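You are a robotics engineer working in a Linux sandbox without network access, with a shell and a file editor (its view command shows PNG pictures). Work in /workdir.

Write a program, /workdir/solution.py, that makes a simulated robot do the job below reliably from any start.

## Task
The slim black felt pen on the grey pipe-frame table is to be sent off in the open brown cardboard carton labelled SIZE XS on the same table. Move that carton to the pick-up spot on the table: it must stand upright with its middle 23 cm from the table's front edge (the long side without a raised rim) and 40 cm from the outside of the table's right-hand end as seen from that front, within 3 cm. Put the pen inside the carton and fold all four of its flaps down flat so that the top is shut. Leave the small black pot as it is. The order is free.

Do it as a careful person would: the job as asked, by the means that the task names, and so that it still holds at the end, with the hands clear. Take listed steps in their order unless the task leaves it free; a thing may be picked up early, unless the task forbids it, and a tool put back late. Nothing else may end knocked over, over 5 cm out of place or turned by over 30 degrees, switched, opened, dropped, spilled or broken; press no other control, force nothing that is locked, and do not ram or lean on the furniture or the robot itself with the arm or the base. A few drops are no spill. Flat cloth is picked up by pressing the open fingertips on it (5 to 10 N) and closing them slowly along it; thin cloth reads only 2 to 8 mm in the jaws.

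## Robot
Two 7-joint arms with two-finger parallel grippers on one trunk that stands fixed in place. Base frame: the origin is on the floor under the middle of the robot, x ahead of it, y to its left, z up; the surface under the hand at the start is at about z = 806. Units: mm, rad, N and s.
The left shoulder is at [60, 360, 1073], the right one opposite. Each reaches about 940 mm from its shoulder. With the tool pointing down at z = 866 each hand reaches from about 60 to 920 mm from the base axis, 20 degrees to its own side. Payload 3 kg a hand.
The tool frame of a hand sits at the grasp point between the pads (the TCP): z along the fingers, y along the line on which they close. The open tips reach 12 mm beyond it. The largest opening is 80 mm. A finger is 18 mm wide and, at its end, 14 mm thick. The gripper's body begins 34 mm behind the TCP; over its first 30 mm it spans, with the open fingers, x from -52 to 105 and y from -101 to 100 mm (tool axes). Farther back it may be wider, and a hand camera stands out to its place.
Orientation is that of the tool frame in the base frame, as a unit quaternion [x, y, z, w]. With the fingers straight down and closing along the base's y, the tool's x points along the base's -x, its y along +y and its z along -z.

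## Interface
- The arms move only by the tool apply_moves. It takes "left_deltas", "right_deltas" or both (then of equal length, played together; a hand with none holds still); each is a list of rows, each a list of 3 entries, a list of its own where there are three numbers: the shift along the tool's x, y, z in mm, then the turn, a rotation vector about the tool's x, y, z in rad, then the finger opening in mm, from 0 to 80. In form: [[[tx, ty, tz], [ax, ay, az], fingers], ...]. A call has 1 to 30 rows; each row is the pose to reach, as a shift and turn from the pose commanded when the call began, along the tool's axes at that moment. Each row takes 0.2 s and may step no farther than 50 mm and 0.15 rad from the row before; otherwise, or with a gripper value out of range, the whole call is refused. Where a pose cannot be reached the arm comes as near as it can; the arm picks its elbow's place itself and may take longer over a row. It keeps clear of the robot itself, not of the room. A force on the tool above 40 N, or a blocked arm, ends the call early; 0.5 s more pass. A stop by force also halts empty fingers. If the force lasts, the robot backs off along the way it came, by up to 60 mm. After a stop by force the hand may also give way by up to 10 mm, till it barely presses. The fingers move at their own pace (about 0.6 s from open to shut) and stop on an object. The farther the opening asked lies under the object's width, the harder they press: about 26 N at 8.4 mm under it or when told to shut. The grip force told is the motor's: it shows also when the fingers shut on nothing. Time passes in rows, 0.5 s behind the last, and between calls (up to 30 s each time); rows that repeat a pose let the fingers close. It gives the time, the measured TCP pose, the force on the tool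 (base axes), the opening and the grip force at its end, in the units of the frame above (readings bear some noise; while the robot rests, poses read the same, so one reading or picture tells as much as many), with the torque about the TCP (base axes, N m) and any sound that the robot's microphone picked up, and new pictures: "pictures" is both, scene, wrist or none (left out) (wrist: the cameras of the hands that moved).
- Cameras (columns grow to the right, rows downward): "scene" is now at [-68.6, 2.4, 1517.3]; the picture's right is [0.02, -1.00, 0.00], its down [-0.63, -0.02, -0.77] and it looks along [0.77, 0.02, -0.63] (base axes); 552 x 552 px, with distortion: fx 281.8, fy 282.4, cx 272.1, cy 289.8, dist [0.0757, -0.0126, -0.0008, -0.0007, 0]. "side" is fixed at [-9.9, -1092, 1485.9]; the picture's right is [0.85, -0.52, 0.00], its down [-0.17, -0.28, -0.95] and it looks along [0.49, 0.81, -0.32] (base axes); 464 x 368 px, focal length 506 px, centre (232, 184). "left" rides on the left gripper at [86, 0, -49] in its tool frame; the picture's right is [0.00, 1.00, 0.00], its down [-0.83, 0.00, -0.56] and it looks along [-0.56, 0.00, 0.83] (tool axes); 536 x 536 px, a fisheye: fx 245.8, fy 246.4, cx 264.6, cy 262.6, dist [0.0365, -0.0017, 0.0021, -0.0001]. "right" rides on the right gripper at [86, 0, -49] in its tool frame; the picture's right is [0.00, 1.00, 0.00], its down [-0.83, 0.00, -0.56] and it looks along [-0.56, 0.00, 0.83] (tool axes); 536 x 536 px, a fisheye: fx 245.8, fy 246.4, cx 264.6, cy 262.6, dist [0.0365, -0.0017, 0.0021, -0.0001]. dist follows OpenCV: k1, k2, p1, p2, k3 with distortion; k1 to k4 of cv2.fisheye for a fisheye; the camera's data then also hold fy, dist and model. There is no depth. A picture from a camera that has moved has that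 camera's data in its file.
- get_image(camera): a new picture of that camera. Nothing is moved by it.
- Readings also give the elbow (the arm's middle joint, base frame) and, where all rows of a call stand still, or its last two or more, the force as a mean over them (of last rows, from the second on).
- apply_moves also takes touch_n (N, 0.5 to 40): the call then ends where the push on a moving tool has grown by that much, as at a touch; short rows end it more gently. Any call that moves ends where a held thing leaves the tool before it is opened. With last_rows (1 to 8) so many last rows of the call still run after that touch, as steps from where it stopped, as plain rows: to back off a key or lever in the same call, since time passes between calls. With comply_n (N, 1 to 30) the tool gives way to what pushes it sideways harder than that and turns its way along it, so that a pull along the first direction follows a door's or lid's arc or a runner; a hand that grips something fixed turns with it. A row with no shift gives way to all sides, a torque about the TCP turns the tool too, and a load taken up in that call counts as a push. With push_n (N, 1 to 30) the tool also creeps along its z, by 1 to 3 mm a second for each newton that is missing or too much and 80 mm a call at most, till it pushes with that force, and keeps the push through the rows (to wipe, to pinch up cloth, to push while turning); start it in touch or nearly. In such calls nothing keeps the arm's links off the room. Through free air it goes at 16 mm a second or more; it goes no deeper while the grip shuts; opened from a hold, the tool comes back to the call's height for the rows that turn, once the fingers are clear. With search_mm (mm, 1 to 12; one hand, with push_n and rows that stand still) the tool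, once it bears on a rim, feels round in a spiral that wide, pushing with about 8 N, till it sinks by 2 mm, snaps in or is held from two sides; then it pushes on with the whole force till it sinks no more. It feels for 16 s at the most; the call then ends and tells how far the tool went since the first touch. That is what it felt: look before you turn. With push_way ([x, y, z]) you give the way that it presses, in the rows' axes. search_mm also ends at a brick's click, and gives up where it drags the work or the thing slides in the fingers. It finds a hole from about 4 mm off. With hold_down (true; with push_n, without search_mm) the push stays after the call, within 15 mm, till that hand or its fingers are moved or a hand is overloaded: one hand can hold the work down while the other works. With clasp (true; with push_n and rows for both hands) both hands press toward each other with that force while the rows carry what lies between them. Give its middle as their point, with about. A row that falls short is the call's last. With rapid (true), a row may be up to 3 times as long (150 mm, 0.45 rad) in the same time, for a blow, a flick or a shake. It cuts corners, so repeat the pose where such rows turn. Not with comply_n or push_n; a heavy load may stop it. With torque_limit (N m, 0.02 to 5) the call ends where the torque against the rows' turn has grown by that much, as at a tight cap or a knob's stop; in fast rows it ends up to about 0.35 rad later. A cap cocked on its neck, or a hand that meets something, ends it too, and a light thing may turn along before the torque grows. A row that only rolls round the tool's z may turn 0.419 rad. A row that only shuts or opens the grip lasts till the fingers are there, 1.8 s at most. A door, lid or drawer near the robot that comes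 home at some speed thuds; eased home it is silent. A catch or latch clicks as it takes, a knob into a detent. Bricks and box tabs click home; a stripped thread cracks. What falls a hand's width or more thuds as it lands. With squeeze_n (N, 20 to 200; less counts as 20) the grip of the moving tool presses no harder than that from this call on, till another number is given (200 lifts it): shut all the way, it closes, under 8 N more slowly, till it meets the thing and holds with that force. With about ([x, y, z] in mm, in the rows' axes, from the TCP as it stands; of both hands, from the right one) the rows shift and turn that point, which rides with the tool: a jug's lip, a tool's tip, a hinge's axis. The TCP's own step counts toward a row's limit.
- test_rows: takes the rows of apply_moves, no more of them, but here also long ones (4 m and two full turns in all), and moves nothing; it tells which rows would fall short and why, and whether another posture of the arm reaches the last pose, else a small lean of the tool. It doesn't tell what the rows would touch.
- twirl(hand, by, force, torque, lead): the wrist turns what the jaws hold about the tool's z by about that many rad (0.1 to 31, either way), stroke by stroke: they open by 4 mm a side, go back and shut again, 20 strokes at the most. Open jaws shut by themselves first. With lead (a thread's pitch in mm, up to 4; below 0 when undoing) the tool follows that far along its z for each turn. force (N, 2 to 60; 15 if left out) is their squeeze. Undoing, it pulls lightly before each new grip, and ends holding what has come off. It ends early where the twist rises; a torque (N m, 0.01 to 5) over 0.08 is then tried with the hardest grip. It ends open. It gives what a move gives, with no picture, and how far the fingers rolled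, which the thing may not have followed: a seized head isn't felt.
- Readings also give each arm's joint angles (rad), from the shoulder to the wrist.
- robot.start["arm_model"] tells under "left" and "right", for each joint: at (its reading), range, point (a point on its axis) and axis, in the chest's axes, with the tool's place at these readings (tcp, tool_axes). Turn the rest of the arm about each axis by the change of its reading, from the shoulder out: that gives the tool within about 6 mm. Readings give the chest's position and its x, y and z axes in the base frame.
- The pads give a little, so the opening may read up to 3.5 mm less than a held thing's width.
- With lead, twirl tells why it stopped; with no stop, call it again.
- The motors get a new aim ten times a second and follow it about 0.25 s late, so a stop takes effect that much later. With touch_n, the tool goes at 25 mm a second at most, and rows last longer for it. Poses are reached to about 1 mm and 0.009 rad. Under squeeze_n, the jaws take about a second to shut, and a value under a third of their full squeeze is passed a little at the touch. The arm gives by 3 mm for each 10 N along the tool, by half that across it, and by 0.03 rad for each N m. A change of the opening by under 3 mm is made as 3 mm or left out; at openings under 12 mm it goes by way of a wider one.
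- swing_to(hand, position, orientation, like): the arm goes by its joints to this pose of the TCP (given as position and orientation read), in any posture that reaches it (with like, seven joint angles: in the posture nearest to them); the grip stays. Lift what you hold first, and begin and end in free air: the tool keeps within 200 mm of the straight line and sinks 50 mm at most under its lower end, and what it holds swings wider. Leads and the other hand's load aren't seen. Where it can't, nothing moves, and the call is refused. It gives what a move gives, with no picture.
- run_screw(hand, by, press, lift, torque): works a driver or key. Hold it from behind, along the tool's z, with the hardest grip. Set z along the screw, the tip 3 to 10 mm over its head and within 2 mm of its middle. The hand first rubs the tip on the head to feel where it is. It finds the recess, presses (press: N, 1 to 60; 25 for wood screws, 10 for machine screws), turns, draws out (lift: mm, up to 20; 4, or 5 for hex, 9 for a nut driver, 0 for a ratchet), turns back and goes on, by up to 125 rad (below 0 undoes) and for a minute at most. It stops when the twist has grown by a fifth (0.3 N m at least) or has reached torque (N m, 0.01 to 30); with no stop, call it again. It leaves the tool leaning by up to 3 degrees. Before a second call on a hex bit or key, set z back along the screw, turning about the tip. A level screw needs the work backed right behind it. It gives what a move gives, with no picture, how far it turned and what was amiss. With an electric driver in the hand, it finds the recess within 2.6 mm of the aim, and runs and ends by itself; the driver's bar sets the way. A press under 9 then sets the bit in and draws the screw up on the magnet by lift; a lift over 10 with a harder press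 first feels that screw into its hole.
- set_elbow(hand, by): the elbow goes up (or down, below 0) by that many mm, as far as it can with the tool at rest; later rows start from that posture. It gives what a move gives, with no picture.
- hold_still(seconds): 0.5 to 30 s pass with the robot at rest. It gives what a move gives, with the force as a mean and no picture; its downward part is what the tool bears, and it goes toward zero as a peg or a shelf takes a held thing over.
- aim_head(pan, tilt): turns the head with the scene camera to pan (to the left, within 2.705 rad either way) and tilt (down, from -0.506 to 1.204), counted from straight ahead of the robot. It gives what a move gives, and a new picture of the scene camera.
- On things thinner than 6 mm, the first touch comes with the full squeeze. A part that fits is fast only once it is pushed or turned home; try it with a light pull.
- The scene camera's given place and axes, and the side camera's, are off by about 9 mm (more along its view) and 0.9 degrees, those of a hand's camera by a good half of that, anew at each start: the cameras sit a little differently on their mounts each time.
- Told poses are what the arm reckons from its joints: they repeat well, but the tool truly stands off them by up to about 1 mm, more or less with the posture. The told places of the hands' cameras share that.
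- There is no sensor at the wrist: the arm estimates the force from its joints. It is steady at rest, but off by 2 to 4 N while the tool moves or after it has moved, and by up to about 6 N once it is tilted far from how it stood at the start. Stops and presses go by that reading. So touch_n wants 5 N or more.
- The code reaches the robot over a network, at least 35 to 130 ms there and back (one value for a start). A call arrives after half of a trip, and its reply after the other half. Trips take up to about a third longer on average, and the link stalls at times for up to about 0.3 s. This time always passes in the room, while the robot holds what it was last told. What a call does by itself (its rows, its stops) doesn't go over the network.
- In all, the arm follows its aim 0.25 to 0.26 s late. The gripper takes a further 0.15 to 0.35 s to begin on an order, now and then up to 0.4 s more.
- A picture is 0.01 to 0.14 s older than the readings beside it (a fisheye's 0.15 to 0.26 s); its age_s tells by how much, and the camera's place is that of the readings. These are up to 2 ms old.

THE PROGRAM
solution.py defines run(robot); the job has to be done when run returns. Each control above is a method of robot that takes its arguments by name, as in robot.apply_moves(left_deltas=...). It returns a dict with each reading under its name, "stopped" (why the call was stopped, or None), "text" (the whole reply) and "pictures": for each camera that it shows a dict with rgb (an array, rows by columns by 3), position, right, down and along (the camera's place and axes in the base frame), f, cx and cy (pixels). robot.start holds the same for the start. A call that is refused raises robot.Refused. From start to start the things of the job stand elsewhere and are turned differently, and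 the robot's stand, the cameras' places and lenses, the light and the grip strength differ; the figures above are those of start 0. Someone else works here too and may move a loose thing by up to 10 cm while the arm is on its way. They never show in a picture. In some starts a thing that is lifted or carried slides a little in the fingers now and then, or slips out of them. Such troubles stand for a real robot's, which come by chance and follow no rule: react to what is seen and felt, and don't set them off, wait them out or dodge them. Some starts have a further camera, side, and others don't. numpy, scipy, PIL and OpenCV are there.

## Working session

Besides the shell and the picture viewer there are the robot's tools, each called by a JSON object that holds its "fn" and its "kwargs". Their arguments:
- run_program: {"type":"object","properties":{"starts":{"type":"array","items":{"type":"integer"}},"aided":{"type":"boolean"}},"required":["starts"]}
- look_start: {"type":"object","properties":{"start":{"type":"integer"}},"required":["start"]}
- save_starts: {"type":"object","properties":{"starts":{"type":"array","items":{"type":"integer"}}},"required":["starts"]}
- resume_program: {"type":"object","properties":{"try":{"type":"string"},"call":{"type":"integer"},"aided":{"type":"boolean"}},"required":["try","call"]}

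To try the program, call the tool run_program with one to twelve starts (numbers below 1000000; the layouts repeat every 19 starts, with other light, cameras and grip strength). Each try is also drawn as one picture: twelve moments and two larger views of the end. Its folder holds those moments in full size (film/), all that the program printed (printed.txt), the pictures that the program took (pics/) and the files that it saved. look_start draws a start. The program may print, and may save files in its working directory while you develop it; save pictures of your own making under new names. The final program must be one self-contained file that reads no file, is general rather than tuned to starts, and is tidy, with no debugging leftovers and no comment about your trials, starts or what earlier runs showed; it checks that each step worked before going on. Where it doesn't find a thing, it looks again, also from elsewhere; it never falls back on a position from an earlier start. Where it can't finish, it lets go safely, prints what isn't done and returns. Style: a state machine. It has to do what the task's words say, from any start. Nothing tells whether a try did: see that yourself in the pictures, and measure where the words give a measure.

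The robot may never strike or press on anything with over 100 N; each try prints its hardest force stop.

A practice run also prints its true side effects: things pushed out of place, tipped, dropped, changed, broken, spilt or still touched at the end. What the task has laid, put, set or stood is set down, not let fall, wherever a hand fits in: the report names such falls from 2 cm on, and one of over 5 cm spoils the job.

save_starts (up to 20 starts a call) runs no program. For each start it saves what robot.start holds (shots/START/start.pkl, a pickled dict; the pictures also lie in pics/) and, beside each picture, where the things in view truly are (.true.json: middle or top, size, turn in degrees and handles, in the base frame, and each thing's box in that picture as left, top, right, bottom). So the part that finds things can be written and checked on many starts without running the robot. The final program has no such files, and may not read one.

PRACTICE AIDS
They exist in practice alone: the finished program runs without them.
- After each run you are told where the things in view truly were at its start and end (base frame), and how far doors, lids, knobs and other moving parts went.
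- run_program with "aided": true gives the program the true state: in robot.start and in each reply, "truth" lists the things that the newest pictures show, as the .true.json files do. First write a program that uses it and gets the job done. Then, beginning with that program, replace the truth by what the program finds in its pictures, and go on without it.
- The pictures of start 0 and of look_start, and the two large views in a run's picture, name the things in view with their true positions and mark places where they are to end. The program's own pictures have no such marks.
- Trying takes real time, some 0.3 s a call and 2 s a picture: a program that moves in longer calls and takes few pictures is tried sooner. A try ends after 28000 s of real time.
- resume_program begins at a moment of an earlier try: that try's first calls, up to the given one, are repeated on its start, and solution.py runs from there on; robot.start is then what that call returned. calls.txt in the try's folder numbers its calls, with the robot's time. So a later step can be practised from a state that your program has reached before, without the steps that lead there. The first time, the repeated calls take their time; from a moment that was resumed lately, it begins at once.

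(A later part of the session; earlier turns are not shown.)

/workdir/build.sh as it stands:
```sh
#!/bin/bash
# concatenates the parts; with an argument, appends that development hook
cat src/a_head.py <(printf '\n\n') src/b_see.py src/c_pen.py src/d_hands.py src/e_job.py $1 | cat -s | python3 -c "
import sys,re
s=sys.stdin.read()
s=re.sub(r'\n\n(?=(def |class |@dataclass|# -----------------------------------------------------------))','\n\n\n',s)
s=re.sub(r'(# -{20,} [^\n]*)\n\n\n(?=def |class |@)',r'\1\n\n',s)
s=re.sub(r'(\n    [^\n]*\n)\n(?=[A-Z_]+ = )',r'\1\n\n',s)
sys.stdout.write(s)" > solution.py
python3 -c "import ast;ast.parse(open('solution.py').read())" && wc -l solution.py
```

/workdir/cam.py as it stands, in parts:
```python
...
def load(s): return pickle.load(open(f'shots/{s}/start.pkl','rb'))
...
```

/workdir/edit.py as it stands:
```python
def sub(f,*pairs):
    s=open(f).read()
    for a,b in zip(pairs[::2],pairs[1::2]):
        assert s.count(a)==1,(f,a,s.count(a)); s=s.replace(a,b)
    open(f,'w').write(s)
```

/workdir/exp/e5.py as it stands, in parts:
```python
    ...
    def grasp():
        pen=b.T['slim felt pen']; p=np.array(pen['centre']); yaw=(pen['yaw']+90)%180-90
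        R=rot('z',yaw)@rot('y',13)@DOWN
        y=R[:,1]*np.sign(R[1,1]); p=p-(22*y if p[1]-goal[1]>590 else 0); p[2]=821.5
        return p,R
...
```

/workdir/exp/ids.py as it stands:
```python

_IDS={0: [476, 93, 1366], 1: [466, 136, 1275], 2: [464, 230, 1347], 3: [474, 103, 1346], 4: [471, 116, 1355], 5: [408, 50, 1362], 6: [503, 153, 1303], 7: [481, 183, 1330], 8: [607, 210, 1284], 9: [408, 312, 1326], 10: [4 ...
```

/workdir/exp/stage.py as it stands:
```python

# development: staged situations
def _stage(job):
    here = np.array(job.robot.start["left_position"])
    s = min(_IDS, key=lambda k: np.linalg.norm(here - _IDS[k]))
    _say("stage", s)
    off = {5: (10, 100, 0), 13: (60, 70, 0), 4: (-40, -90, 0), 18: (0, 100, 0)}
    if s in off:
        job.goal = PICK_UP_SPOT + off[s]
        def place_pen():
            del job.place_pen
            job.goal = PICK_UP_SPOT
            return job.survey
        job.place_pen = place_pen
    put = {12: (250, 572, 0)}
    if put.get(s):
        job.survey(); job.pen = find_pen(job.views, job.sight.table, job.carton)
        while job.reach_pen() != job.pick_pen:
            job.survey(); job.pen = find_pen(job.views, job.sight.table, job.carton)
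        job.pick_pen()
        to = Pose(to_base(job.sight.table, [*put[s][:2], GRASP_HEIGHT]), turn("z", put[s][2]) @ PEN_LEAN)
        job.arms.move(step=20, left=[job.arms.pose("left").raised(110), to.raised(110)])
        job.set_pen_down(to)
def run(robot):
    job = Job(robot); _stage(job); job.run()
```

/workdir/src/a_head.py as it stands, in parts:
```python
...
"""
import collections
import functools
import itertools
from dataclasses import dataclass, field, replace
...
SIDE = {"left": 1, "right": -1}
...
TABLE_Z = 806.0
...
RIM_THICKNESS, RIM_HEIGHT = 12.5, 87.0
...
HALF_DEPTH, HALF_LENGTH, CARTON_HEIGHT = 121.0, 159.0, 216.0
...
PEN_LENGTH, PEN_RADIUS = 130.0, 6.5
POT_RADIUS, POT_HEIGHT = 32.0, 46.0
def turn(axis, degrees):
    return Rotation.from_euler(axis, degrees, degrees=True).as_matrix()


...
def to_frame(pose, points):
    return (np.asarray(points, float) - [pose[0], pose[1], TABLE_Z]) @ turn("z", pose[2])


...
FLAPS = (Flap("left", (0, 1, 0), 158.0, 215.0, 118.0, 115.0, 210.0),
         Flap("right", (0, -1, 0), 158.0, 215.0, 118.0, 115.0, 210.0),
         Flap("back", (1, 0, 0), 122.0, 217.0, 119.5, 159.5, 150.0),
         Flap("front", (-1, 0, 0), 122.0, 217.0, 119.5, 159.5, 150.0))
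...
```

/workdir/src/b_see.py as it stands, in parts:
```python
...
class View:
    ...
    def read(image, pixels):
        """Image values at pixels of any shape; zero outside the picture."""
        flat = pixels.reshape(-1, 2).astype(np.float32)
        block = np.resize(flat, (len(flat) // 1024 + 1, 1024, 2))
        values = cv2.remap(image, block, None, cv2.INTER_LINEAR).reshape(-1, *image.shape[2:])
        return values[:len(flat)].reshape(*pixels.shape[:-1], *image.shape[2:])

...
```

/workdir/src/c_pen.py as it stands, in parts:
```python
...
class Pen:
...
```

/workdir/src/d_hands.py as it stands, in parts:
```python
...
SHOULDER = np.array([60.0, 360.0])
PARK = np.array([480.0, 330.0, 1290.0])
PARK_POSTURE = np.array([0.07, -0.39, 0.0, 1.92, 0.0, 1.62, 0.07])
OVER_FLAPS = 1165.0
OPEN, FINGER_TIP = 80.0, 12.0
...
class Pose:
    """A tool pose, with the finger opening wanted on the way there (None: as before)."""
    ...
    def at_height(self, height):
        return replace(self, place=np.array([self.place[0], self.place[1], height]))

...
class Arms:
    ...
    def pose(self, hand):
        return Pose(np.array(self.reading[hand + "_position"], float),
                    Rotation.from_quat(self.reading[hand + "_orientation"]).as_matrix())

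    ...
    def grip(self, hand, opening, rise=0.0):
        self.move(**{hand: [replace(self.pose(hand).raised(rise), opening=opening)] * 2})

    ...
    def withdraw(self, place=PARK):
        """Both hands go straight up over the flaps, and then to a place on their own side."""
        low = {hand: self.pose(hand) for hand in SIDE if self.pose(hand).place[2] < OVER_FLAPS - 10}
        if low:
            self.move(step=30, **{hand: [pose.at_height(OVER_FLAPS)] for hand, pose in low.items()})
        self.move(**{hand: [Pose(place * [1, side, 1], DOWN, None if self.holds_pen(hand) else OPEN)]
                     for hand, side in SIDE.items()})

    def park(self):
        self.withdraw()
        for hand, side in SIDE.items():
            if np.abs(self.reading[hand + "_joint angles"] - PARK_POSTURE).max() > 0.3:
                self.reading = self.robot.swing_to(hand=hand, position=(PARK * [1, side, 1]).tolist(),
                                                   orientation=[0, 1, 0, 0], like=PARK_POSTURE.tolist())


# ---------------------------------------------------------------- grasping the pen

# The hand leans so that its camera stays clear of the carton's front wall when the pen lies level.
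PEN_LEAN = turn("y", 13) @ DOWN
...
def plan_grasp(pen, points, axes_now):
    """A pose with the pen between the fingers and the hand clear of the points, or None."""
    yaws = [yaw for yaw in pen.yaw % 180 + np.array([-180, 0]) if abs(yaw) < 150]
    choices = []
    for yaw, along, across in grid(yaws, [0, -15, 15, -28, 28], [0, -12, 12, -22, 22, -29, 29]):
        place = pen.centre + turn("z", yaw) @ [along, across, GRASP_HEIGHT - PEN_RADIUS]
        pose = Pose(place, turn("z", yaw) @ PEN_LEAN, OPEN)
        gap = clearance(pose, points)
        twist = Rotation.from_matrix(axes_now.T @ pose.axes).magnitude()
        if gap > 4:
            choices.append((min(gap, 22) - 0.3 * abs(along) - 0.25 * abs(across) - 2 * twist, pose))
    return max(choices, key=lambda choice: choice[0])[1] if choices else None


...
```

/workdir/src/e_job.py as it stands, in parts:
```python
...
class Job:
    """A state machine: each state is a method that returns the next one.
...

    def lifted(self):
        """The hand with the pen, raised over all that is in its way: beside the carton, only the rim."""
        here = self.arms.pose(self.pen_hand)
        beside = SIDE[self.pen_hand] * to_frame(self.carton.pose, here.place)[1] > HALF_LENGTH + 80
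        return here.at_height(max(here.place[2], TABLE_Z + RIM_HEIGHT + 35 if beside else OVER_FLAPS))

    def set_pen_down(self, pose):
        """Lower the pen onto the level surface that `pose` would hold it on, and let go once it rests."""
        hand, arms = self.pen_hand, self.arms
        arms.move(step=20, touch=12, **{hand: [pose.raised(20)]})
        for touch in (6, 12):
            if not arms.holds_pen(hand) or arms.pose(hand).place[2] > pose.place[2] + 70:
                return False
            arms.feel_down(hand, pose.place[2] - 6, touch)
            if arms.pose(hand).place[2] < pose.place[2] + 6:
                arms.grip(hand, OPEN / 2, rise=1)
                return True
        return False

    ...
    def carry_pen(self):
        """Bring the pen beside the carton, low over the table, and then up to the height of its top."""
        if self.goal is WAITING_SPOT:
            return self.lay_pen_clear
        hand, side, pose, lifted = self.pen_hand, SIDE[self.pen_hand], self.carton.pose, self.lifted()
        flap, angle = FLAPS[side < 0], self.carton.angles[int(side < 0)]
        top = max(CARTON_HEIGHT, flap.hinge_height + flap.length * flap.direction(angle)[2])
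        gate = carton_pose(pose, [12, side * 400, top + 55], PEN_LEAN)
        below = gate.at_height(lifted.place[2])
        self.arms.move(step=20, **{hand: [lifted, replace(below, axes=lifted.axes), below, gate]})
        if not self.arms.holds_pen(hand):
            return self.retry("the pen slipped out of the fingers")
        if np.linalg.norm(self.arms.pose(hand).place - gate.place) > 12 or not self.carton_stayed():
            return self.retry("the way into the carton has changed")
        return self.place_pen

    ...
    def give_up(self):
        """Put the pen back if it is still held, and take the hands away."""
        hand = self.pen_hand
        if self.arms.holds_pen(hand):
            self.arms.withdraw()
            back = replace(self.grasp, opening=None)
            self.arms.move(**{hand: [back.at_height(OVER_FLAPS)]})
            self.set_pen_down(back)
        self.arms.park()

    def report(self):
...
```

```bash
cd /workdir && cat > t_hang.py <<'E'
import glob,re,json,os,sys,numpy as np
from PIL import Image,ImageDraw
crops=[]
for d in sorted(glob.glob('runs/0[12]*')):
    if not os.path.exists(d+'/log.txt'): continue
    if len(sys.argv)>1 and not d.split('/')[1].startswith(tuple(sys.argv[1:])): continue
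    L=open(d+'/log.txt').read().split('\n')
    # count scene pictures: each look = 1, each moved = 1
    sc=sorted(f for f in glob.glob(d+'/pics/*_scene.png') if not f.endswith('000_scene.png'))
    k=0;last=None;pen=None;off=None;w0=None
    for i,l in enumerate(L):
        if l.startswith('   t='): last=l
        if l.startswith('look_around'): k+=1
        if l.startswith('   look') : k+=1
        m=re.search(r'pen Pen\(centre=array\(\[([^\]]+)\]',l)
        if m: pen=np.array(eval(m.group(1)))
        if l.startswith('pick_pen -> carry'):
            p=np.array([float(x) for x in re.search(r'(?:left|right) \[([^\]]+)\]',last).group(1).split()])
            off=np.hypot(*(p-pen)[:2]); w0=re.search(r' w ([\d.]+)',last).group(1)
        if l.startswith('   moved'):
            k+=1
            if L[i+1].startswith('carry_pen') and k<=len(sc):
                f=sc[k-1]; c=json.load(open(f[:-3]+'json'))
                p=np.array([float(x) for x in re.search(r'(?:left|right) \[([^\]]+)\]',last).group(1).split()])-c['position']
                x,y,z=p@c['right'],p@c['down'],p@c['along']
                u,v=c['cx']+c['f']*x/z,c['cy']+c['f']*y/z
                im=Image.open(f).convert('RGB').crop((int(u-25),int(v-20),int(u+25),int(v+50))).resize((150,210),Image.LANCZOS)
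                ImageDraw.Draw(im).text((2,2),f"{d[5:8]}/{d.split('start')[1]} o{off:.0f} {w0}>{re.search(r' w ([0-9.]+)',last).group(1)}",fill=(255,0,0))
                crops.append(im)
n=12;o=Image.new('RGB',(150*n,210*((len(crops)+n-1)//n)))
for k,i in enumerate(crops): o.paste(i,(k%n*150,k//n*210))
o.save('/tmp/s.png');print(len(crops))
E
python3 t_hang.py
```

```text
84
```

View /tmp/s.png

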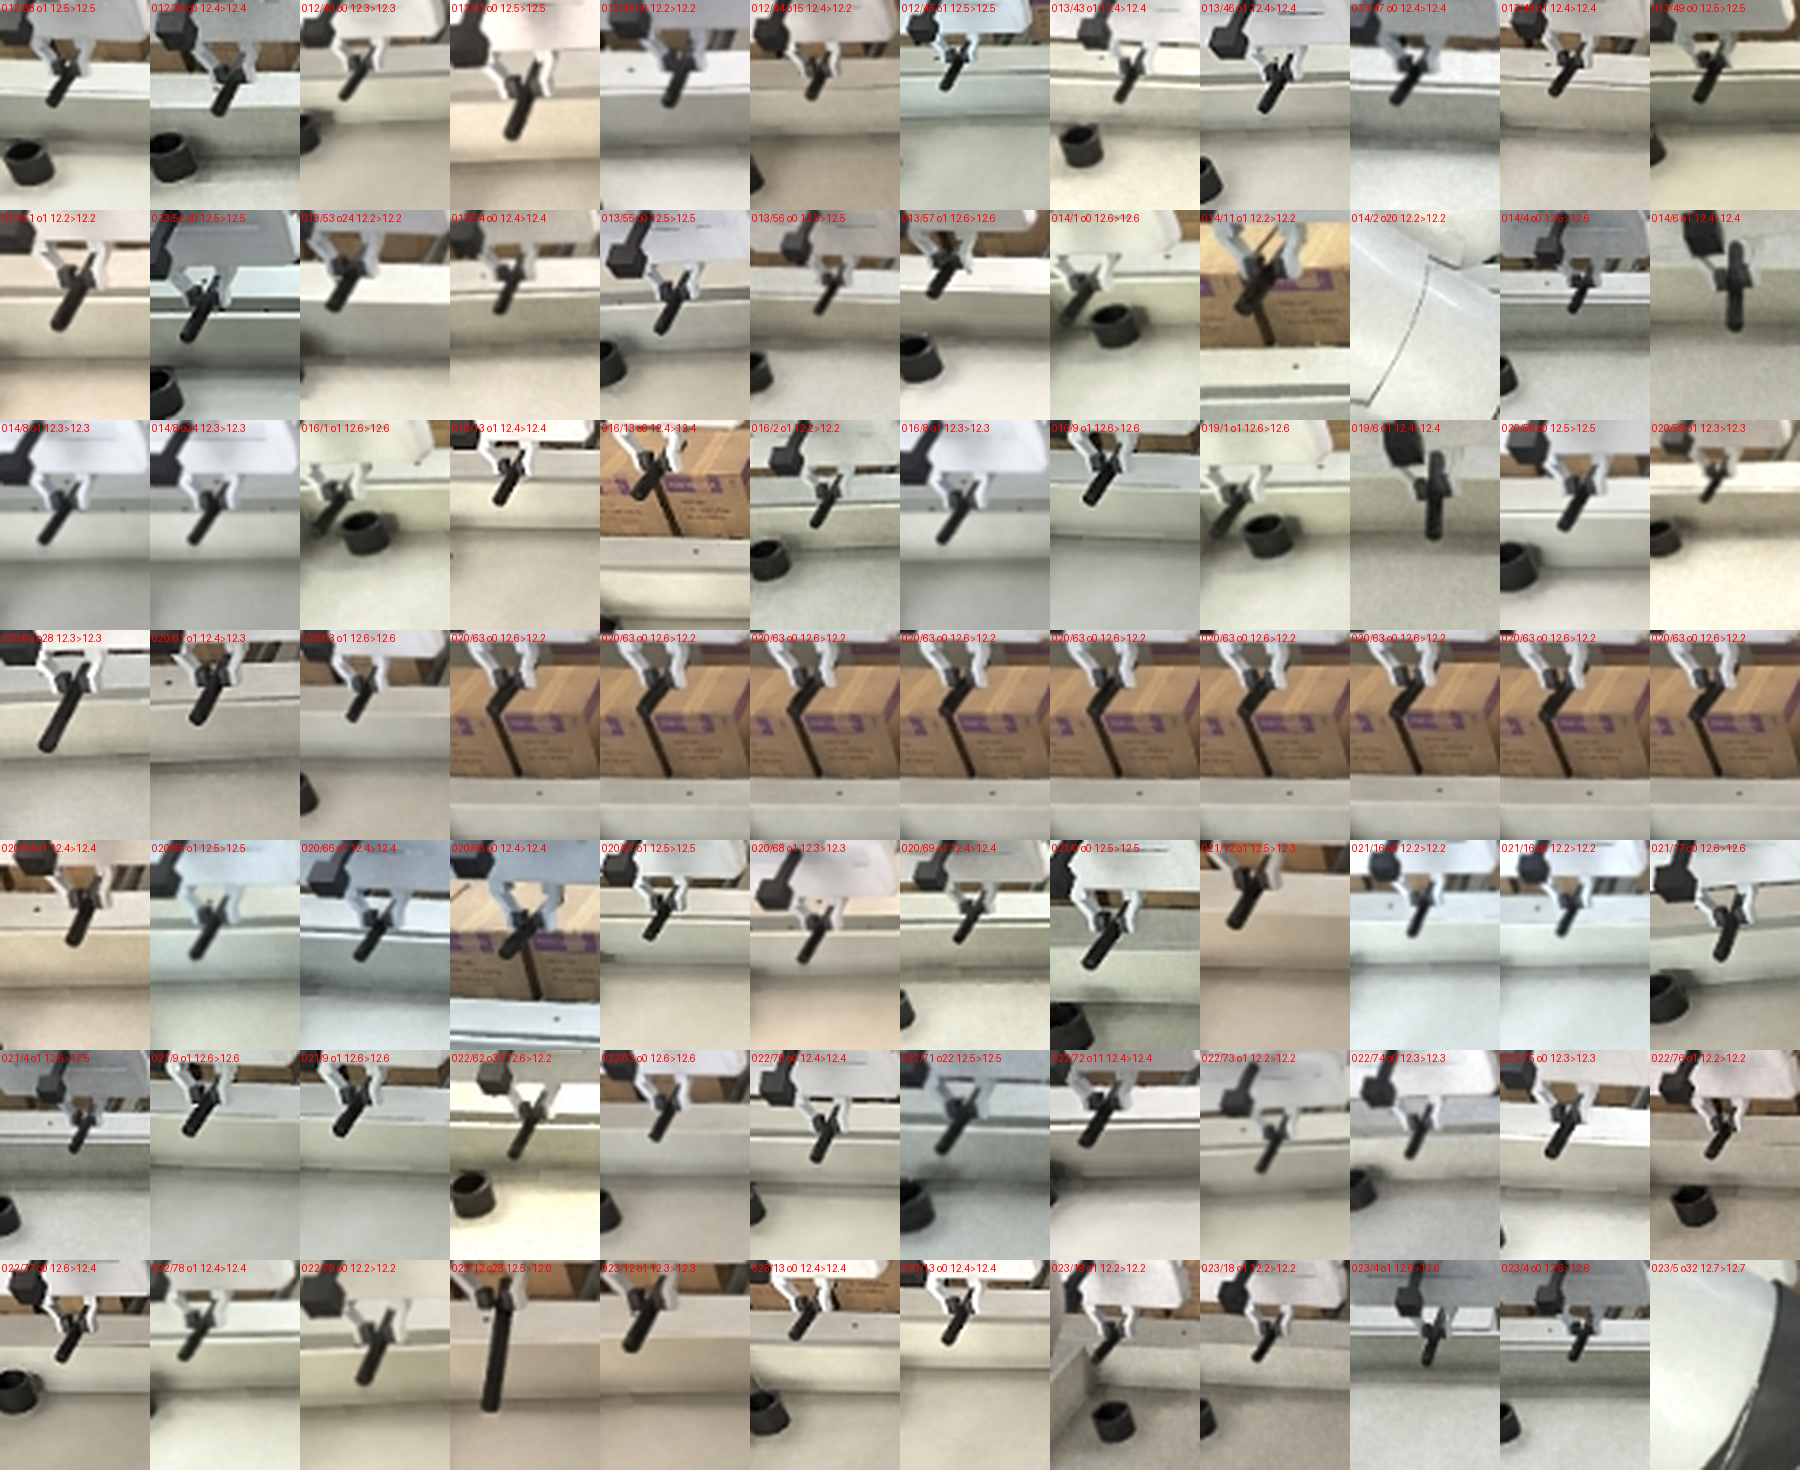

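```bash
cd /workdir && cp -r src src_v22 && cat > solution.py <<'E'
import numpy as np
np.set_printoptions(precision=2, suppress=True)
def run(robot):
    r=robot.start
    def show(n,r): print(n, r["clock"], np.array(r["left_joint angles"]), r["left_elbow"], r["left_position"], r["left_width"], r.get("stopped"))
    show("start",r)
    for k in range(3):
        r=robot.set_elbow(hand="left",by=150); show("elbow",r); print(r["text"][:200].replace("\n"," | "))
    try:
        r=robot.swing_to(hand="left",position=r["left_position"],orientation=r["left_orientation"],like=[0.07,-0.39,0,1.92,0,1.62,0.07]); show("swing",r)
    except robot.Refused as e: print(e)
E
```

```text
(no output)
```

{"fn": "resume_program", "kwargs": {"try": "runs/023_start5", "call": 30}}

```text
start 5: the program ran to its end; ended at 72 s after 4 calls; force stops 0; side effects: felt pen is still touched; picture: runs/024_start5/film.png
truly, at the start (base frame, mm): packing carton middle [554.0, -236.0, 913.0], turned -90.0 degrees; pipe table top [580.0, -220.0, 806.0], turned -90.0 degrees; slim felt pen middle [426.0, 532.0, 813.0], turned 40.0 degrees; left flap middle [554.0, -22.0, 1003.0], turned to 198.1 degrees (shut 0.0, open 112.0); right flap middle [554.0, -450.0, 1003.0], turned to 198.1 degrees (shut 0.0, open 112.0); front flap middle [407.0, -236.0, 1076.0], turned to 114.0 degrees (shut 0.0, open 112.0); back flap middle [701.0, -236.0, 1076.0], turned to 114.0 degrees (shut 0.0, open 112.0)
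truly, at the end (base frame, mm): packing carton middle [585.0, -2.0, 913.0], turned -90.0 degrees; pipe table top [580.0, -220.0, 806.0], turned -90.0 degrees; slim felt pen middle [469.0, 328.0, 1278.0], turned -180.0 degrees; left flap middle [585.0, 212.0, 1002.0], turned to 198.2 degrees (shut 0.0, open 112.0); right flap middle [585.0, -216.0, 1002.0], turned to 198.2 degrees (shut 0.0, open 112.0); front flap middle [438.0, -2.0, 1076.0], turned to 114.1 degrees (shut 0.0, open 112.0); back flap middle [732.0, -2.0, 1076.0], turned to 114.1 degrees (shut 0.0, open 112.0)
truly, parts that move: left flap turns from 0 (shut) to 112 (open) degrees: 198.1 at the start, 198.1 to 198.2 on the way, 198.2 at the end; right flap turns from 0 (shut) to 112 (open) degrees: 198.1 at the start, 198.1 to 198.2 on the way, 198.2 at the end; front flap turns from 0 (shut) to 112 (open) degrees: 114 at the start, 114 to 114.1 on the way, 114.1 at the end; back flap turns from 0 (shut) to 112 (open) degrees: 114 at the start, 114 to 114.1 on the way, 114.1 at the end
start 68.1 [ 1.87  0.78 -2.32  1.88  0.56  1.81 -0.47] [64.9, 167.0, 1336.1] [480.5, 329.1, 1289.5] 12.7 None
elbow 69.9 [ 2.66  0.44 -2.73  1.92  0.17  1.64 -0.09] [16.1, 300.1, 1390.9] [480.5, 329.0, 1289.7] 12.7 None
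clock: 69.9 | left_position: [480.5, 329.0, 1289.7] | left_orientation: [-0.002, 1.0, 0.002, -0.002] | left_force: [1.0, -0.3, 1.1] | left_moment: [0.11, 0.11, -0.03] | left_width: 12.7 | left_gripper_force: 21.1
elbow 70.8 [ 2.66  0.44 -2.73  1.92  0.17  1.64 -0.09] [16.1, 299.2, 1391.1] [480.4, 328.8, 1289.9] 12.7 None
clock: 70.8 | left_position: [480.4, 328.8, 1289.9] | left_orientation: [-0.002, 1.0, 0.002, -0.002] | left_force: [0.9, -0.4, 1.1] | left_moment: [0.1, 0.08, -0.01] | left_width: 12.7 | left_gripper_force: 21.2 | 
elbow 71.7 [ 2.66  0.44 -2.73  1.92  0.17  1.64 -0.09] [16.1, 299.2, 1391.1] [480.4, 328.8, 1289.9] 12.7 None
clock: 71.7 | left_position: [480.4, 328.8, 1289.9] | left_orientation: [-0.002, 1.0, 0.002, -0.002] | left_force: [0.8, -0.4, 1.1] | left_moment: [0.1, 0.07, -0.01] | left_width: 12.7 | left_gripper_force: 21.3 | 
it found no way there; nothing moved
```

```bash
cd /workdir && grep -c swing_to runs/02[0-2]*/calls.txt | grep -v ":0" | tr '\n' ' '; cat > solution.py <<'E'
import numpy as np
np.set_printoptions(precision=2, suppress=True)
def run(robot):
    r=robot.start
    def show(n,r): print(n, r["clock"], np.array(r["left_joint angles"]), r["left_elbow"], r["left_position"], r["left_width"], r.get("stopped"))
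    show("start",r)
    P=[0.07,-0.39,0,1.92,0,1.62,0.07]
    def sw(p,like):
        try:
            r=robot.swing_to(hand="left",position=p,orientation=[0,1,0,0],like=like); show("swing",r)
        except robot.Refused as e: print(e)
    sw([680,330,1290],P); sw([480,330,1290],P)
    # into the flipped branch and back
    sw([680,330,1290],[1.5,0.6,-1.7,1.3,0.5,1.7,-0.2]); sw([480,330,1290],[2.66,0.44,-2.73,1.92,0.17,1.64,-0.09])
    sw([680,330,1290],P); sw([480,330,1290],P)
    sw([680,330,1290],[-1.5,0.6,1.7,1.3,-0.5,1.7,0.2]); sw([480,330,1290],[-2.4,0.5,2.6,1.92,-0.17,1.64,0.09])
    sw([680,330,1290],P); sw([480,330,1290],P)
E
```

```text
runs/020_start58/calls.txt:2 runs/020_start59/calls.txt:2 runs/020_start60/calls.txt:1 runs/020_start61/calls.txt:2 runs/020_start62/calls.txt:1 runs/020_start63/calls.txt:2 runs/020_start64/calls.txt:2 runs/020_start65/calls.txt:3 runs/020_start66/calls.txt:2 runs/020_start67/calls.txt:2 runs/020_start68/calls.txt:1 runs/020_start69/calls.txt:2 runs/021_start0/calls.txt:3 runs/021_start12/calls.txt:3 runs/021_start16/calls.txt:3 runs/021_start17/calls.txt:2 runs/021_start4/calls.txt:2 runs/021_start9/calls.txt:3 runs/022_start62/calls.txt:4 runs/022_start63/calls.txt:2 runs/022_start70/calls.txt:3 runs/022_start71/calls.txt:2 runs/022_start72/calls.txt:2 runs/022_start73/calls.txt:2 runs/022_start74/calls.txt:1 runs/022_start75/calls.txt:3 runs/022_start76/calls.txt:2 runs/022_start77/calls.txt:2 runs/022_start78/calls.txt:1 runs/022_start79/calls.txt:2 
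```

{"fn": "resume_program", "kwargs": {"try": "runs/023_start5", "call": 30}}

```text
start 5: the program ran to its end; ended at 102 s after 10 calls; force stops 0; side effects: felt pen is still touched; picture: runs/025_start5/film.png
truly, at the start (base frame, mm): packing carton middle [554.0, -236.0, 913.0], turned -90.0 degrees; pipe table top [580.0, -220.0, 806.0], turned -90.0 degrees; slim felt pen middle [426.0, 532.0, 813.0], turned 40.0 degrees; left flap middle [554.0, -22.0, 1003.0], turned to 198.1 degrees (shut 0.0, open 112.0); right flap middle [554.0, -450.0, 1003.0], turned to 198.1 degrees (shut 0.0, open 112.0); front flap middle [407.0, -236.0, 1076.0], turned to 114.0 degrees (shut 0.0, open 112.0); back flap middle [701.0, -236.0, 1076.0], turned to 114.0 degrees (shut 0.0, open 112.0)
truly, at the end (base frame, mm): packing carton middle [585.0, -2.0, 913.0], turned -90.0 degrees; pipe table top [580.0, -220.0, 806.0], turned -90.0 degrees; slim felt pen middle [469.0, 330.0, 1279.0], turned 180.0 degrees; left flap middle [585.0, 212.0, 1002.0], turned to 198.2 degrees (shut 0.0, open 112.0); right flap middle [585.0, -216.0, 1002.0], turned to 198.2 degrees (shut 0.0, open 112.0); front flap middle [438.0, -2.0, 1076.0], turned to 114.1 degrees (shut 0.0, open 112.0); back flap middle [732.0, -2.0, 1076.0], turned to 114.1 degrees (shut 0.0, open 112.0)
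truly, parts that move: left flap turns from 0 (shut) to 112 (open) degrees: 198.1 at the start, 198.1 to 198.2 on the way, 198.2 at the end; right flap turns from 0 (shut) to 112 (open) degrees: 198.1 at the start, 198.1 to 198.2 on the way, 198.2 at the end; front flap turns from 0 (shut) to 112 (open) degrees: 114 at the start, 114 to 114.1 on the way, 114.1 at the end; back flap turns from 0 (shut) to 112 (open) degrees: 114 at the start, 114 to 114.1 on the way, 114.1 at the end
start 68.1 [ 1.87  0.78 -2.32  1.88  0.56  1.81 -0.47] [64.9, 167.0, 1336.1] [480.5, 329.1, 1289.5] 12.7 None
swing 73.1 [ 0.08  0.28 -0.04  1.13  0.01  1.73  0.04] [225.8, 349.8, 1354.1] [680.2, 330.6, 1289.7] 12.7 None
swing 75.1 [ 0.1  -0.4  -0.02  1.92 -0.01  1.62  0.08] [13.9, 366.1, 1396.0] [479.6, 330.3, 1290.5] 12.7 None
swing 78.2 [ 0.86  0.55 -1.3   1.1   0.55  1.83 -0.23] [240.0, 271.1, 1329.9] [680.4, 330.1, 1290.2] 12.7 None
swing 81.6 [ 2.51  0.48 -2.63  1.92  0.23  1.65 -0.15] [17.9, 279.0, 1387.0] [479.9, 330.1, 1289.9] 12.7 None
swing 86.7 [ 0.1   0.28 -0.06  1.13  0.02  1.73  0.04] [227.0, 348.9, 1353.9] [680.5, 329.7, 1289.8] 12.7 None
swing 88.7 [ 0.06 -0.4   0.01  1.93  0.    1.61  0.07] [12.9, 363.1, 1395.9] [479.8, 330.2, 1289.9] 12.7 None
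swing 92.0 [-0.79  0.63  1.42  1.09 -0.65  1.87  0.37] [255.2, 441.9, 1322.0] [679.6, 330.3, 1290.2] 12.7 None
swing 94.9 [-2.06  0.58  2.45  1.9  -0.36  1.7   0.42] [49.0, 491.1, 1371.9] [479.8, 329.8, 1290.1] 12.7 None
swing 99.7 [ 0.06  0.28 -0.01  1.12  0.    1.74  0.04] [227.9, 350.8, 1353.0] [680.3, 329.8, 1290.0] 12.7 None
swing 101.8 [ 0.07 -0.4   0.01  1.92  0.    1.61  0.07] [13.0, 363.0, 1396.0] [480.1, 329.9, 1290.0] 12.7 None
```

```bash
cd /workdir && cat edit.py && PYTHONPATH=. python3 - <<'E'
from edit import sub
sub('src/a_head.py','import collections\n','import collections\nimport contextlib\n')
sub('src/d_hands.py','''PARK = np.array([480.0, 330.0, 1290.0])
''','''PARK, STRETCHED = np.array([480.0, 330.0, 1290.0]), np.array([680.0, 330.0, 1310.0])
''',
'''    def park(self):
        self.withdraw()
        for hand, side in SIDE.items():
            if np.abs(self.reading[hand + "_joint angles"] - PARK_POSTURE).max() > 0.3:
                self.reading = self.robot.swing_to(hand=hand, position=(PARK * [1, side, 1]).tolist(),
                                                   orientation=[0, 1, 0, 0], like=PARK_POSTURE.tolist())
''','''    def park(self):
        """Withdraw to the usual posture. A shoulder that has turned far only comes back with the arm stretched."""
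        self.withdraw()
        for hand, side in SIDE.items():
            astray = np.abs(self.reading[hand + "_joint angles"] - PARK_POSTURE).max()
            for place, limit in ((STRETCHED, 1.0), (PARK, 0.3)):
                if astray > limit:
                    with contextlib.suppress(self.robot.Refused):
                        self.reading = self.robot.swing_to(hand=hand, position=(place * [1, side, 1]).tolist(),
                                                           orientation=[0, 1, 0, 0], like=PARK_POSTURE.tolist())
''',
'min(gap, 22) - 0.3 * abs(along)','min(gap, 22) - 0.5 * abs(along)')
sub('src/e_job.py','''    def lifted(self):
        """The hand with the pen, raised over all that is in its way: beside the carton, only the rim."""
        here = self.arms.pose(self.pen_hand)
        beside = SIDE[self.pen_hand] * to_frame(self.carton.pose, here.place)[1] > HALF_LENGTH + 80
        return here.at_height(max(here.place[2], TABLE_Z + RIM_HEIGHT + 35 if beside else OVER_FLAPS))
''','''    def overhang(self):
        """How far the pen may hang down, should it turn between the fingers."""
        return PEN_LENGTH / 2 + abs((self.pen.centre - self.grasp.place) @ self.grasp.axes[:, 0]) + 10

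    def lifted(self):
        """The hand with the pen, raised over all that is in its way: beside the carton, only the pot."""
        here = self.arms.pose(self.pen_hand)
        beside = SIDE[self.pen_hand] * to_frame(self.carton.pose, here.place)[1] > HALF_LENGTH + 80
        tallest = POT_HEIGHT if beside else CARTON_HEIGHT + FLAPS[0].length
        return here.at_height(max(here.place[2], TABLE_Z + tallest + self.overhang()))
''',
'''        for touch in (6, 12):
''','''        for touch, leeway in ((6, 6), (12, 15)):
''',
'''            if arms.pose(hand).place[2] < pose.place[2] + 6:
''','''            if arms.pose(hand).place[2] < pose.place[2] + leeway:
''',
'top + 55], PEN_LEAN)','top + self.overhang()], PEN_LEAN)',
'''            self.set_pen_down(back)
        self.arms.park()
''','''            if not self.set_pen_down(back):
                self.arms.grip(hand, OPEN / 2)
        self.arms.park()
''')
E
sed -n '/def give_up/,/def report/p' src/e_job.py
```

```text
def sub(f,*pairs):
    s=open(f).read()
    for a,b in zip(pairs[::2],pairs[1::2]):
        assert s.count(a)==1,(f,a,s.count(a)); s=s.replace(a,b)
    open(f,'w').write(s)
    def give_up(self):
        """Put the pen back if it is still held, and take the hands away."""
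        hand = self.pen_hand
        if self.arms.holds_pen(hand):
            self.arms.withdraw()
            back = replace(self.grasp, opening=None)
            self.arms.move(**{hand: [back.at_height(OVER_FLAPS)]})
            if not self.set_pen_down(back):
                self.arms.grip(hand, OPEN / 2)
        self.arms.park()

    def report(self):
```

```bash
cd /workdir && cat > exp/held.py <<'E'

# development: resume with the pen in the left hand
def run(robot):
    job = Job(robot)
    job.arms.opening["left"] = 0.0
    job.pen = Pen(np.array([495., 299.8, 812.5]), 111.4)
    job.grasp = Pose(np.array([484.6, 325.9, 821.5]), turn("z", 111.4) @ PEN_LEAN, OPEN)
    job.run()
E
./build.sh "exp/hook.py exp/held.py"
```

```text
1089 solution.py
```

{"fn": "resume_program", "kwargs": {"try": "runs/023_start12", "call": 56}}

```text
start 12: the program ran to its end; ended at 288 s after 78 calls; force stops 0; side effects: none; picture: runs/026_start12/film.png
truly, at the start (base frame, mm): packing carton middle [701.0, -252.0, 913.0], turned -90.0 degrees; slim felt pen middle [469.0, 339.0, 813.0], turned 96.0 degrees; left flap middle [701.0, -38.0, 1003.0], turned to 198.1 degrees (shut 0.0, open 112.0); right flap middle [701.0, -466.0, 1003.0], turned to 198.1 degrees (shut 0.0, open 112.0); front flap middle [554.0, -252.0, 1076.0], turned to 114.0 degrees (shut 0.0, open 112.0); back flap middle [848.0, -252.0, 1076.0], turned to 114.0 degrees (shut 0.0, open 112.0)
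truly, at the end (base frame, mm): packing carton middle [630.0, -49.0, 913.0], turned -90.0 degrees; slim felt pen middle [641.0, -12.0, 819.0], turned 0.0 degrees; left flap middle [630.0, 50.0, 1019.0], turned to -0.0 degrees (shut 0.0, open 112.0); right flap middle [631.0, -149.0, 1019.0], turned to -0.0 degrees (shut 0.0, open 112.0); front flap middle [569.0, -50.0, 1023.0], turned to -0.0 degrees (shut 0.0, open 112.0); back flap middle [691.0, -49.0, 1023.0], turned to -0.0 degrees (shut 0.0, open 112.0)
truly, parts that move: left flap turns from 0 (shut) to 112 (open) degrees: 198.1 at the start, -0 to 198.1 on the way, -0 at the end; right flap turns from 0 (shut) to 112 (open) degrees: 198.1 at the start, -0 to 198.5 on the way, -0 at the end; front flap turns from 0 (shut) to 112 (open) degrees: 114 at the start, -0 to 117.8 on the way, -0 at the end; back flap turns from 0 (shut) to 112 (open) degrees: 114 at the start, -0 to 114.4 on the way, -0 at the end
Looking again, as the pen slipped out of the fingers.
Done: the shut carton with the pen stands 1 mm from the pick-up spot.
```

```bash
cd /workdir && head -32 runs/026_start12/log.txt | cut -c1-250
```

```text
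   t=127.8 True  left [ 643.8  347.5 1164.7] err [ 0.1 -0.5 -0.3] F [-1.1, 1.5, -1.5] w 12.0 q [-0.4  0.3  0.5  1.5 -0.1  1.7  0.1]
   t=129.6 True  left [ 479.7  331.2 1289.4] err [-0.3  1.2 -0.6] F [-1.5, 1.8, -0.8] w 12.0 q [-0.5 -0.5  0.4  1.9  0.2  1.6 -0.1] right [ 480.1 -330.2 1289.6] err [ 0.1 -0.2 -0.4] F [1.0, -0.1, -1.0] w 80.0 q [-0.  -0.4  0.1  1.9  0.   1.6  0. ]
   look Carton(pose=array([628.6, -52.6,   0. ]), angles=array([176.3, 197.3, 115.3, 108.6])) [0.71, 0.77] [ 398.  -451.6   -0.1]
survey -> choose
choose -> carry_pen
   t=140.5 False stopped in row 21 (left hand): the held thing left the tool; the commanded pose is now the left [ 640.   348.5 1129. ] err [-0.5  1.1  0. ] F [0.5, 0.2, 0.7] w 0.0 q [ 0.   0.2 -0.   1.6  0.   1.6  0. ]
carry_pen -> survey
   t=141.5 True  left [ 640.3  348.4 1164.4] err [ 0.3 -0.1 -0.6] F [0.0, 1.1, -1.2] w 0.0 q [ 0.   0.2 -0.   1.5  0.   1.6  0. ]
   t=143.3 True  left [ 479.6  330.5 1289.6] err [-0.4  0.5 -0.4] F [-2.0, 1.1, -0.2] w 80.0 q [ 0.1 -0.4  0.   1.9 -0.   1.6  0.1] right [ 480.1 -330.4 1289.6] err [ 0.1 -0.4 -0.4] F [0.4, -0.8, -1.9] w 80.0 q [-0.  -0.4  0.1  1.9  0.   1.6  0. ]
   look Carton(pose=array([630.4, -52.5,   0. ]), angles=array([176.5, 197.4, 114.4, 115.7])) [0.72, 0.76] [ 399.1 -451.7   -0.1]
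survey -> choose
   pen Pen(centre=array([654.1, 349. , 812.5]), yaw=np.float64(179.48385430671019))
choose -> reach_pen
   t=148.2 True  left [ 652.9  348.4 1166.7] err [-1.2 -0.6  1.7] F [-0.4, -0.2, -2.0] w 80.0 q [ 0.   0.3 -0.   1.4  0.   1.7  0. ]
   t=151.3 True  left [655.3 349.7 950.5] err [ 1.2  0.7 -1. ] F [-2.2, 0.6, -0.8] w 80.0 q [ 0.   0.4 -0.   1.8  0.   1.2  0. ]
   pen Pen(centre=array([655.3, 351.9, 812.5]), yaw=np.float64(178.90142363253787))
   t=155.9 True  left [655.2 351.5 866.7] err [-0.1 -0.4  0.2] F [-0.9, 0.8, -0.3] w 80.0 q [ 0.   0.5 -0.   1.8  0.   1.  -0. ]
   pen Pen(centre=array([656.1, 352.1, 812.5]), yaw=np.float64(178.96888011406057))
reach_pen -> pick_pen
   t=159.5 True  left [656.1 352.5 820.9] err [ 0.   0.4 -0.6] F [-0.6, 1.3, 0.5] w 80.0 q [ 0.   0.6 -0.   1.8  0.   0.9 -0. ]
   t=161.1 True  left [656.  352.6 820.9] err [-0.1  0.1  0. ] F [-0.5, 1.2, 0.4] w 12.3 q [ 0.   0.6 -0.   1.8  0.   0.9 -0. ]
pick_pen -> carry_pen
   t=165.1 True  left [ 641.9  346.2 1105.6] err [-0.4 -1.3  0.3] F [0.9, 1.0, -1.8] w 12.3 q [ 0.   0.2 -0.   1.6  0.   1.5  0. ]
   moved False
carry_pen -> place_pen
   t=169.6 True  left [ 644.   -13.8 1104.7] err [ 1.6  0.7 -0.9] F [-2.3, 2.2, -0.5] w 12.3 q [0.4 0.7 0.2 1.  0.  1.7 0.6]
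   moved False
   t=181.6 True  left [641.9 -14.5 847.7] err [-0.5  0.   0.2] F [-1.3, 0.8, 2.3] w 12.3 q [0.4 0.8 0.2 1.4 0.  1.1 0.5]
   t=185.6 False stopped in row 17 (left hand): the force on the tool changed by as much as was asked; the  left [642.1 -14.8 826.9] err [ 0.2 -0.3  5.4] F [-1.4, 1.2, 2.6] w 12.3 q [0.4 0.9 0.1 1.4 0.  1.1 0.5]
   t=186.6 True  left [642.1 -14.5 827.9] err [0.  0.3 0. ] F [-1.2, 0.8, 1.8] w 40.3 q [0.4 0.9 0.1 1.4 0.  1.1 0.5]
   t=189.4 True  left [ 641.9  -15.1 1077.1] err [-0.5 -0.6 -0.4] F [-0.9, -0.7, -1.2] w 80.0 q [0.4 0.6 0.2 1.1 0.  1.6 0.6]
   pen Pen(centre=array([645.2, -10.8, 818.5]), yaw=np.float64(-179.67218076067772))
```

```bash
cd /workdir && ./build.sh "exp/hook.py exp/ids.py exp/stage.py"
```

```text
1108 solution.py
```

{"fn": "run_program", "kwargs": {"starts": [5,12,24], "aided": true}}

```text
start 5: the program ran to its end; ended at 287 s after 126 calls; force stops 0; side effects: none; picture: runs/027_start5/film.png
truly, at the start (base frame, mm): packing carton middle [554.0, -236.0, 913.0], turned -90.0 degrees; pipe table top [580.0, -220.0, 806.0], turned -90.0 degrees; slim felt pen middle [426.0, 532.0, 813.0], turned 40.0 degrees; left flap middle [554.0, -22.0, 1003.0], turned to 198.1 degrees (shut 0.0, open 112.0); right flap middle [554.0, -450.0, 1003.0], turned to 198.1 degrees (shut 0.0, open 112.0); front flap middle [407.0, -236.0, 1076.0], turned to 114.0 degrees (shut 0.0, open 112.0); back flap middle [701.0, -236.0, 1076.0], turned to 114.0 degrees (shut 0.0, open 112.0)
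truly, at the end (base frame, mm): packing carton middle [579.0, -99.0, 913.0], turned -90.0 degrees; slim felt pen middle [586.0, -63.0, 819.0], turned -1.0 degrees; left flap middle [579.0, 0.0, 1019.0], turned to -0.0 degrees (shut 0.0, open 112.0); right flap middle [579.0, -199.0, 1019.0], turned to -0.0 degrees (shut 0.0, open 112.0); front flap middle [518.0, -99.0, 1023.0], turned to -0.0 degrees (shut 0.0, open 112.0); back flap middle [640.0, -99.0, 1023.0], turned to -0.0 degrees (shut 0.0, open 112.0)
truly, parts that move: left flap turns from 0 (shut) to 112 (open) degrees: 198.1 at the start, -0 to 198.3 on the way, -0 at the end; right flap turns from 0 (shut) to 112 (open) degrees: 198.1 at the start, -0 to 198.5 on the way, -0 at the end; front flap turns from 0 (shut) to 112 (open) degrees: 114 at the start, -0 to 114.4 on the way, -0 at the end; back flap turns from 0 (shut) to 112 (open) degrees: 114 at the start, -0 to 114.4 on the way, -0 at the end
Done: the shut carton with the pen stands 2 mm from the pick-up spot.

start 12: the program ran to its end; ended at 376 s after 179 calls; force stops 0; side effects: none; picture: runs/027_start12/film.png
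truly, at the start (base frame, mm): packing carton middle [701.0, -252.0, 913.0], turned -90.0 degrees; slim felt pen middle [469.0, 339.0, 813.0], turned 96.0 degrees; left flap middle [701.0, -38.0, 1003.0], turned to 198.1 degrees (shut 0.0, open 112.0); right flap middle [701.0, -466.0, 1003.0], turned to 198.1 degrees (shut 0.0, open 112.0); front flap middle [554.0, -252.0, 1076.0], turned to 114.0 degrees (shut 0.0, open 112.0); back flap middle [848.0, -252.0, 1076.0], turned to 114.0 degrees (shut 0.0, open 112.0)
truly, at the end (base frame, mm): packing carton middle [630.0, -51.0, 913.0], turned -90.0 degrees; slim felt pen middle [641.0, -13.0, 819.0], turned -179.0 degrees; left flap middle [630.0, 49.0, 1019.0], turned to -0.0 degrees (shut 0.0, open 112.0); right flap middle [630.0, -150.0, 1019.0], turned to -0.0 degrees (shut 0.0, open 112.0); front flap middle [569.0, -51.0, 1023.0], turned to -0.0 degrees (shut 0.0, open 112.0); back flap middle [691.0, -51.0, 1023.0], turned to -0.0 degrees (shut 0.0, open 112.0)
truly, parts that move: left flap turns from 0 (shut) to 112 (open) degrees: 198.1 at the start, -0 to 200 on the way, -0 at the end; right flap turns from 0 (shut) to 112 (open) degrees: 198.1 at the start, -0 to 198.7 on the way, -0 at the end; front flap turns from 0 (shut) to 112 (open) degrees: 114 at the start, -0 to 116.7 on the way, -0 at the end; back flap turns from 0 (shut) to 112 (open) degrees: 114 at the start, -0 to 114.5 on the way, -0 at the end
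Looking from elsewhere.
Looking from elsewhere.
Looking again, as the pen is not where it was.
Done: the shut carton with the pen stands 1 mm from the pick-up spot.

start 24: the program ran to its end; ended at 279 s after 125 calls; force stops 0; side effects: none; picture: runs/027_start24/film.png
truly, at the start (base frame, mm): packing carton middle [554.0, -236.0, 913.0], turned -90.0 degrees; pipe table top [580.0, -220.0, 806.0], turned -90.0 degrees; slim felt pen middle [426.0, 532.0, 813.0], turned 40.0 degrees; left flap middle [554.0, -22.0, 1003.0], turned to 198.1 degrees (shut 0.0, open 112.0); right flap middle [554.0, -450.0, 1003.0], turned to 198.1 degrees (shut 0.0, open 112.0); front flap middle [407.0, -236.0, 1076.0], turned to 114.0 degrees (shut 0.0, open 112.0); back flap middle [701.0, -236.0, 1076.0], turned to 114.0 degrees (shut 0.0, open 112.0)
truly, at the end (base frame, mm): packing carton middle [581.0, -97.0, 913.0], turned -90.0 degrees; slim felt pen middle [588.0, -58.0, 819.0], turned 0.0 degrees; left flap middle [581.0, 3.0, 1019.0], turned to -0.0 degrees (shut 0.0, open 112.0); right flap middle [581.0, -196.0, 1019.0], turned to -0.0 degrees (shut 0.0, open 112.0); front flap middle [520.0, -97.0, 1023.0], turned to -0.0 degrees (shut 0.0, open 112.0); back flap middle [642.0, -97.0, 1023.0], turned to -0.0 degrees (shut 0.0, open 112.0)
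truly, parts that move: left flap turns from 0 (shut) to 112 (open) degrees: 198.1 at the start, -0 to 198.3 on the way, -0 at the end; right flap turns from 0 (shut) to 112 (open) degrees: 198.1 at the start, -0 to 198.5 on the way, -0 at the end; front flap turns from 0 (shut) to 112 (open) degrees: 114 at the start, -0 to 114.4 on the way, -0 at the end; back flap turns from 0 (shut) to 112 (open) degrees: 114 at the start, -0 to 114.4 on the way, -0 at the end
Done: the shut carton with the pen stands 3 mm from the pick-up spot.
```

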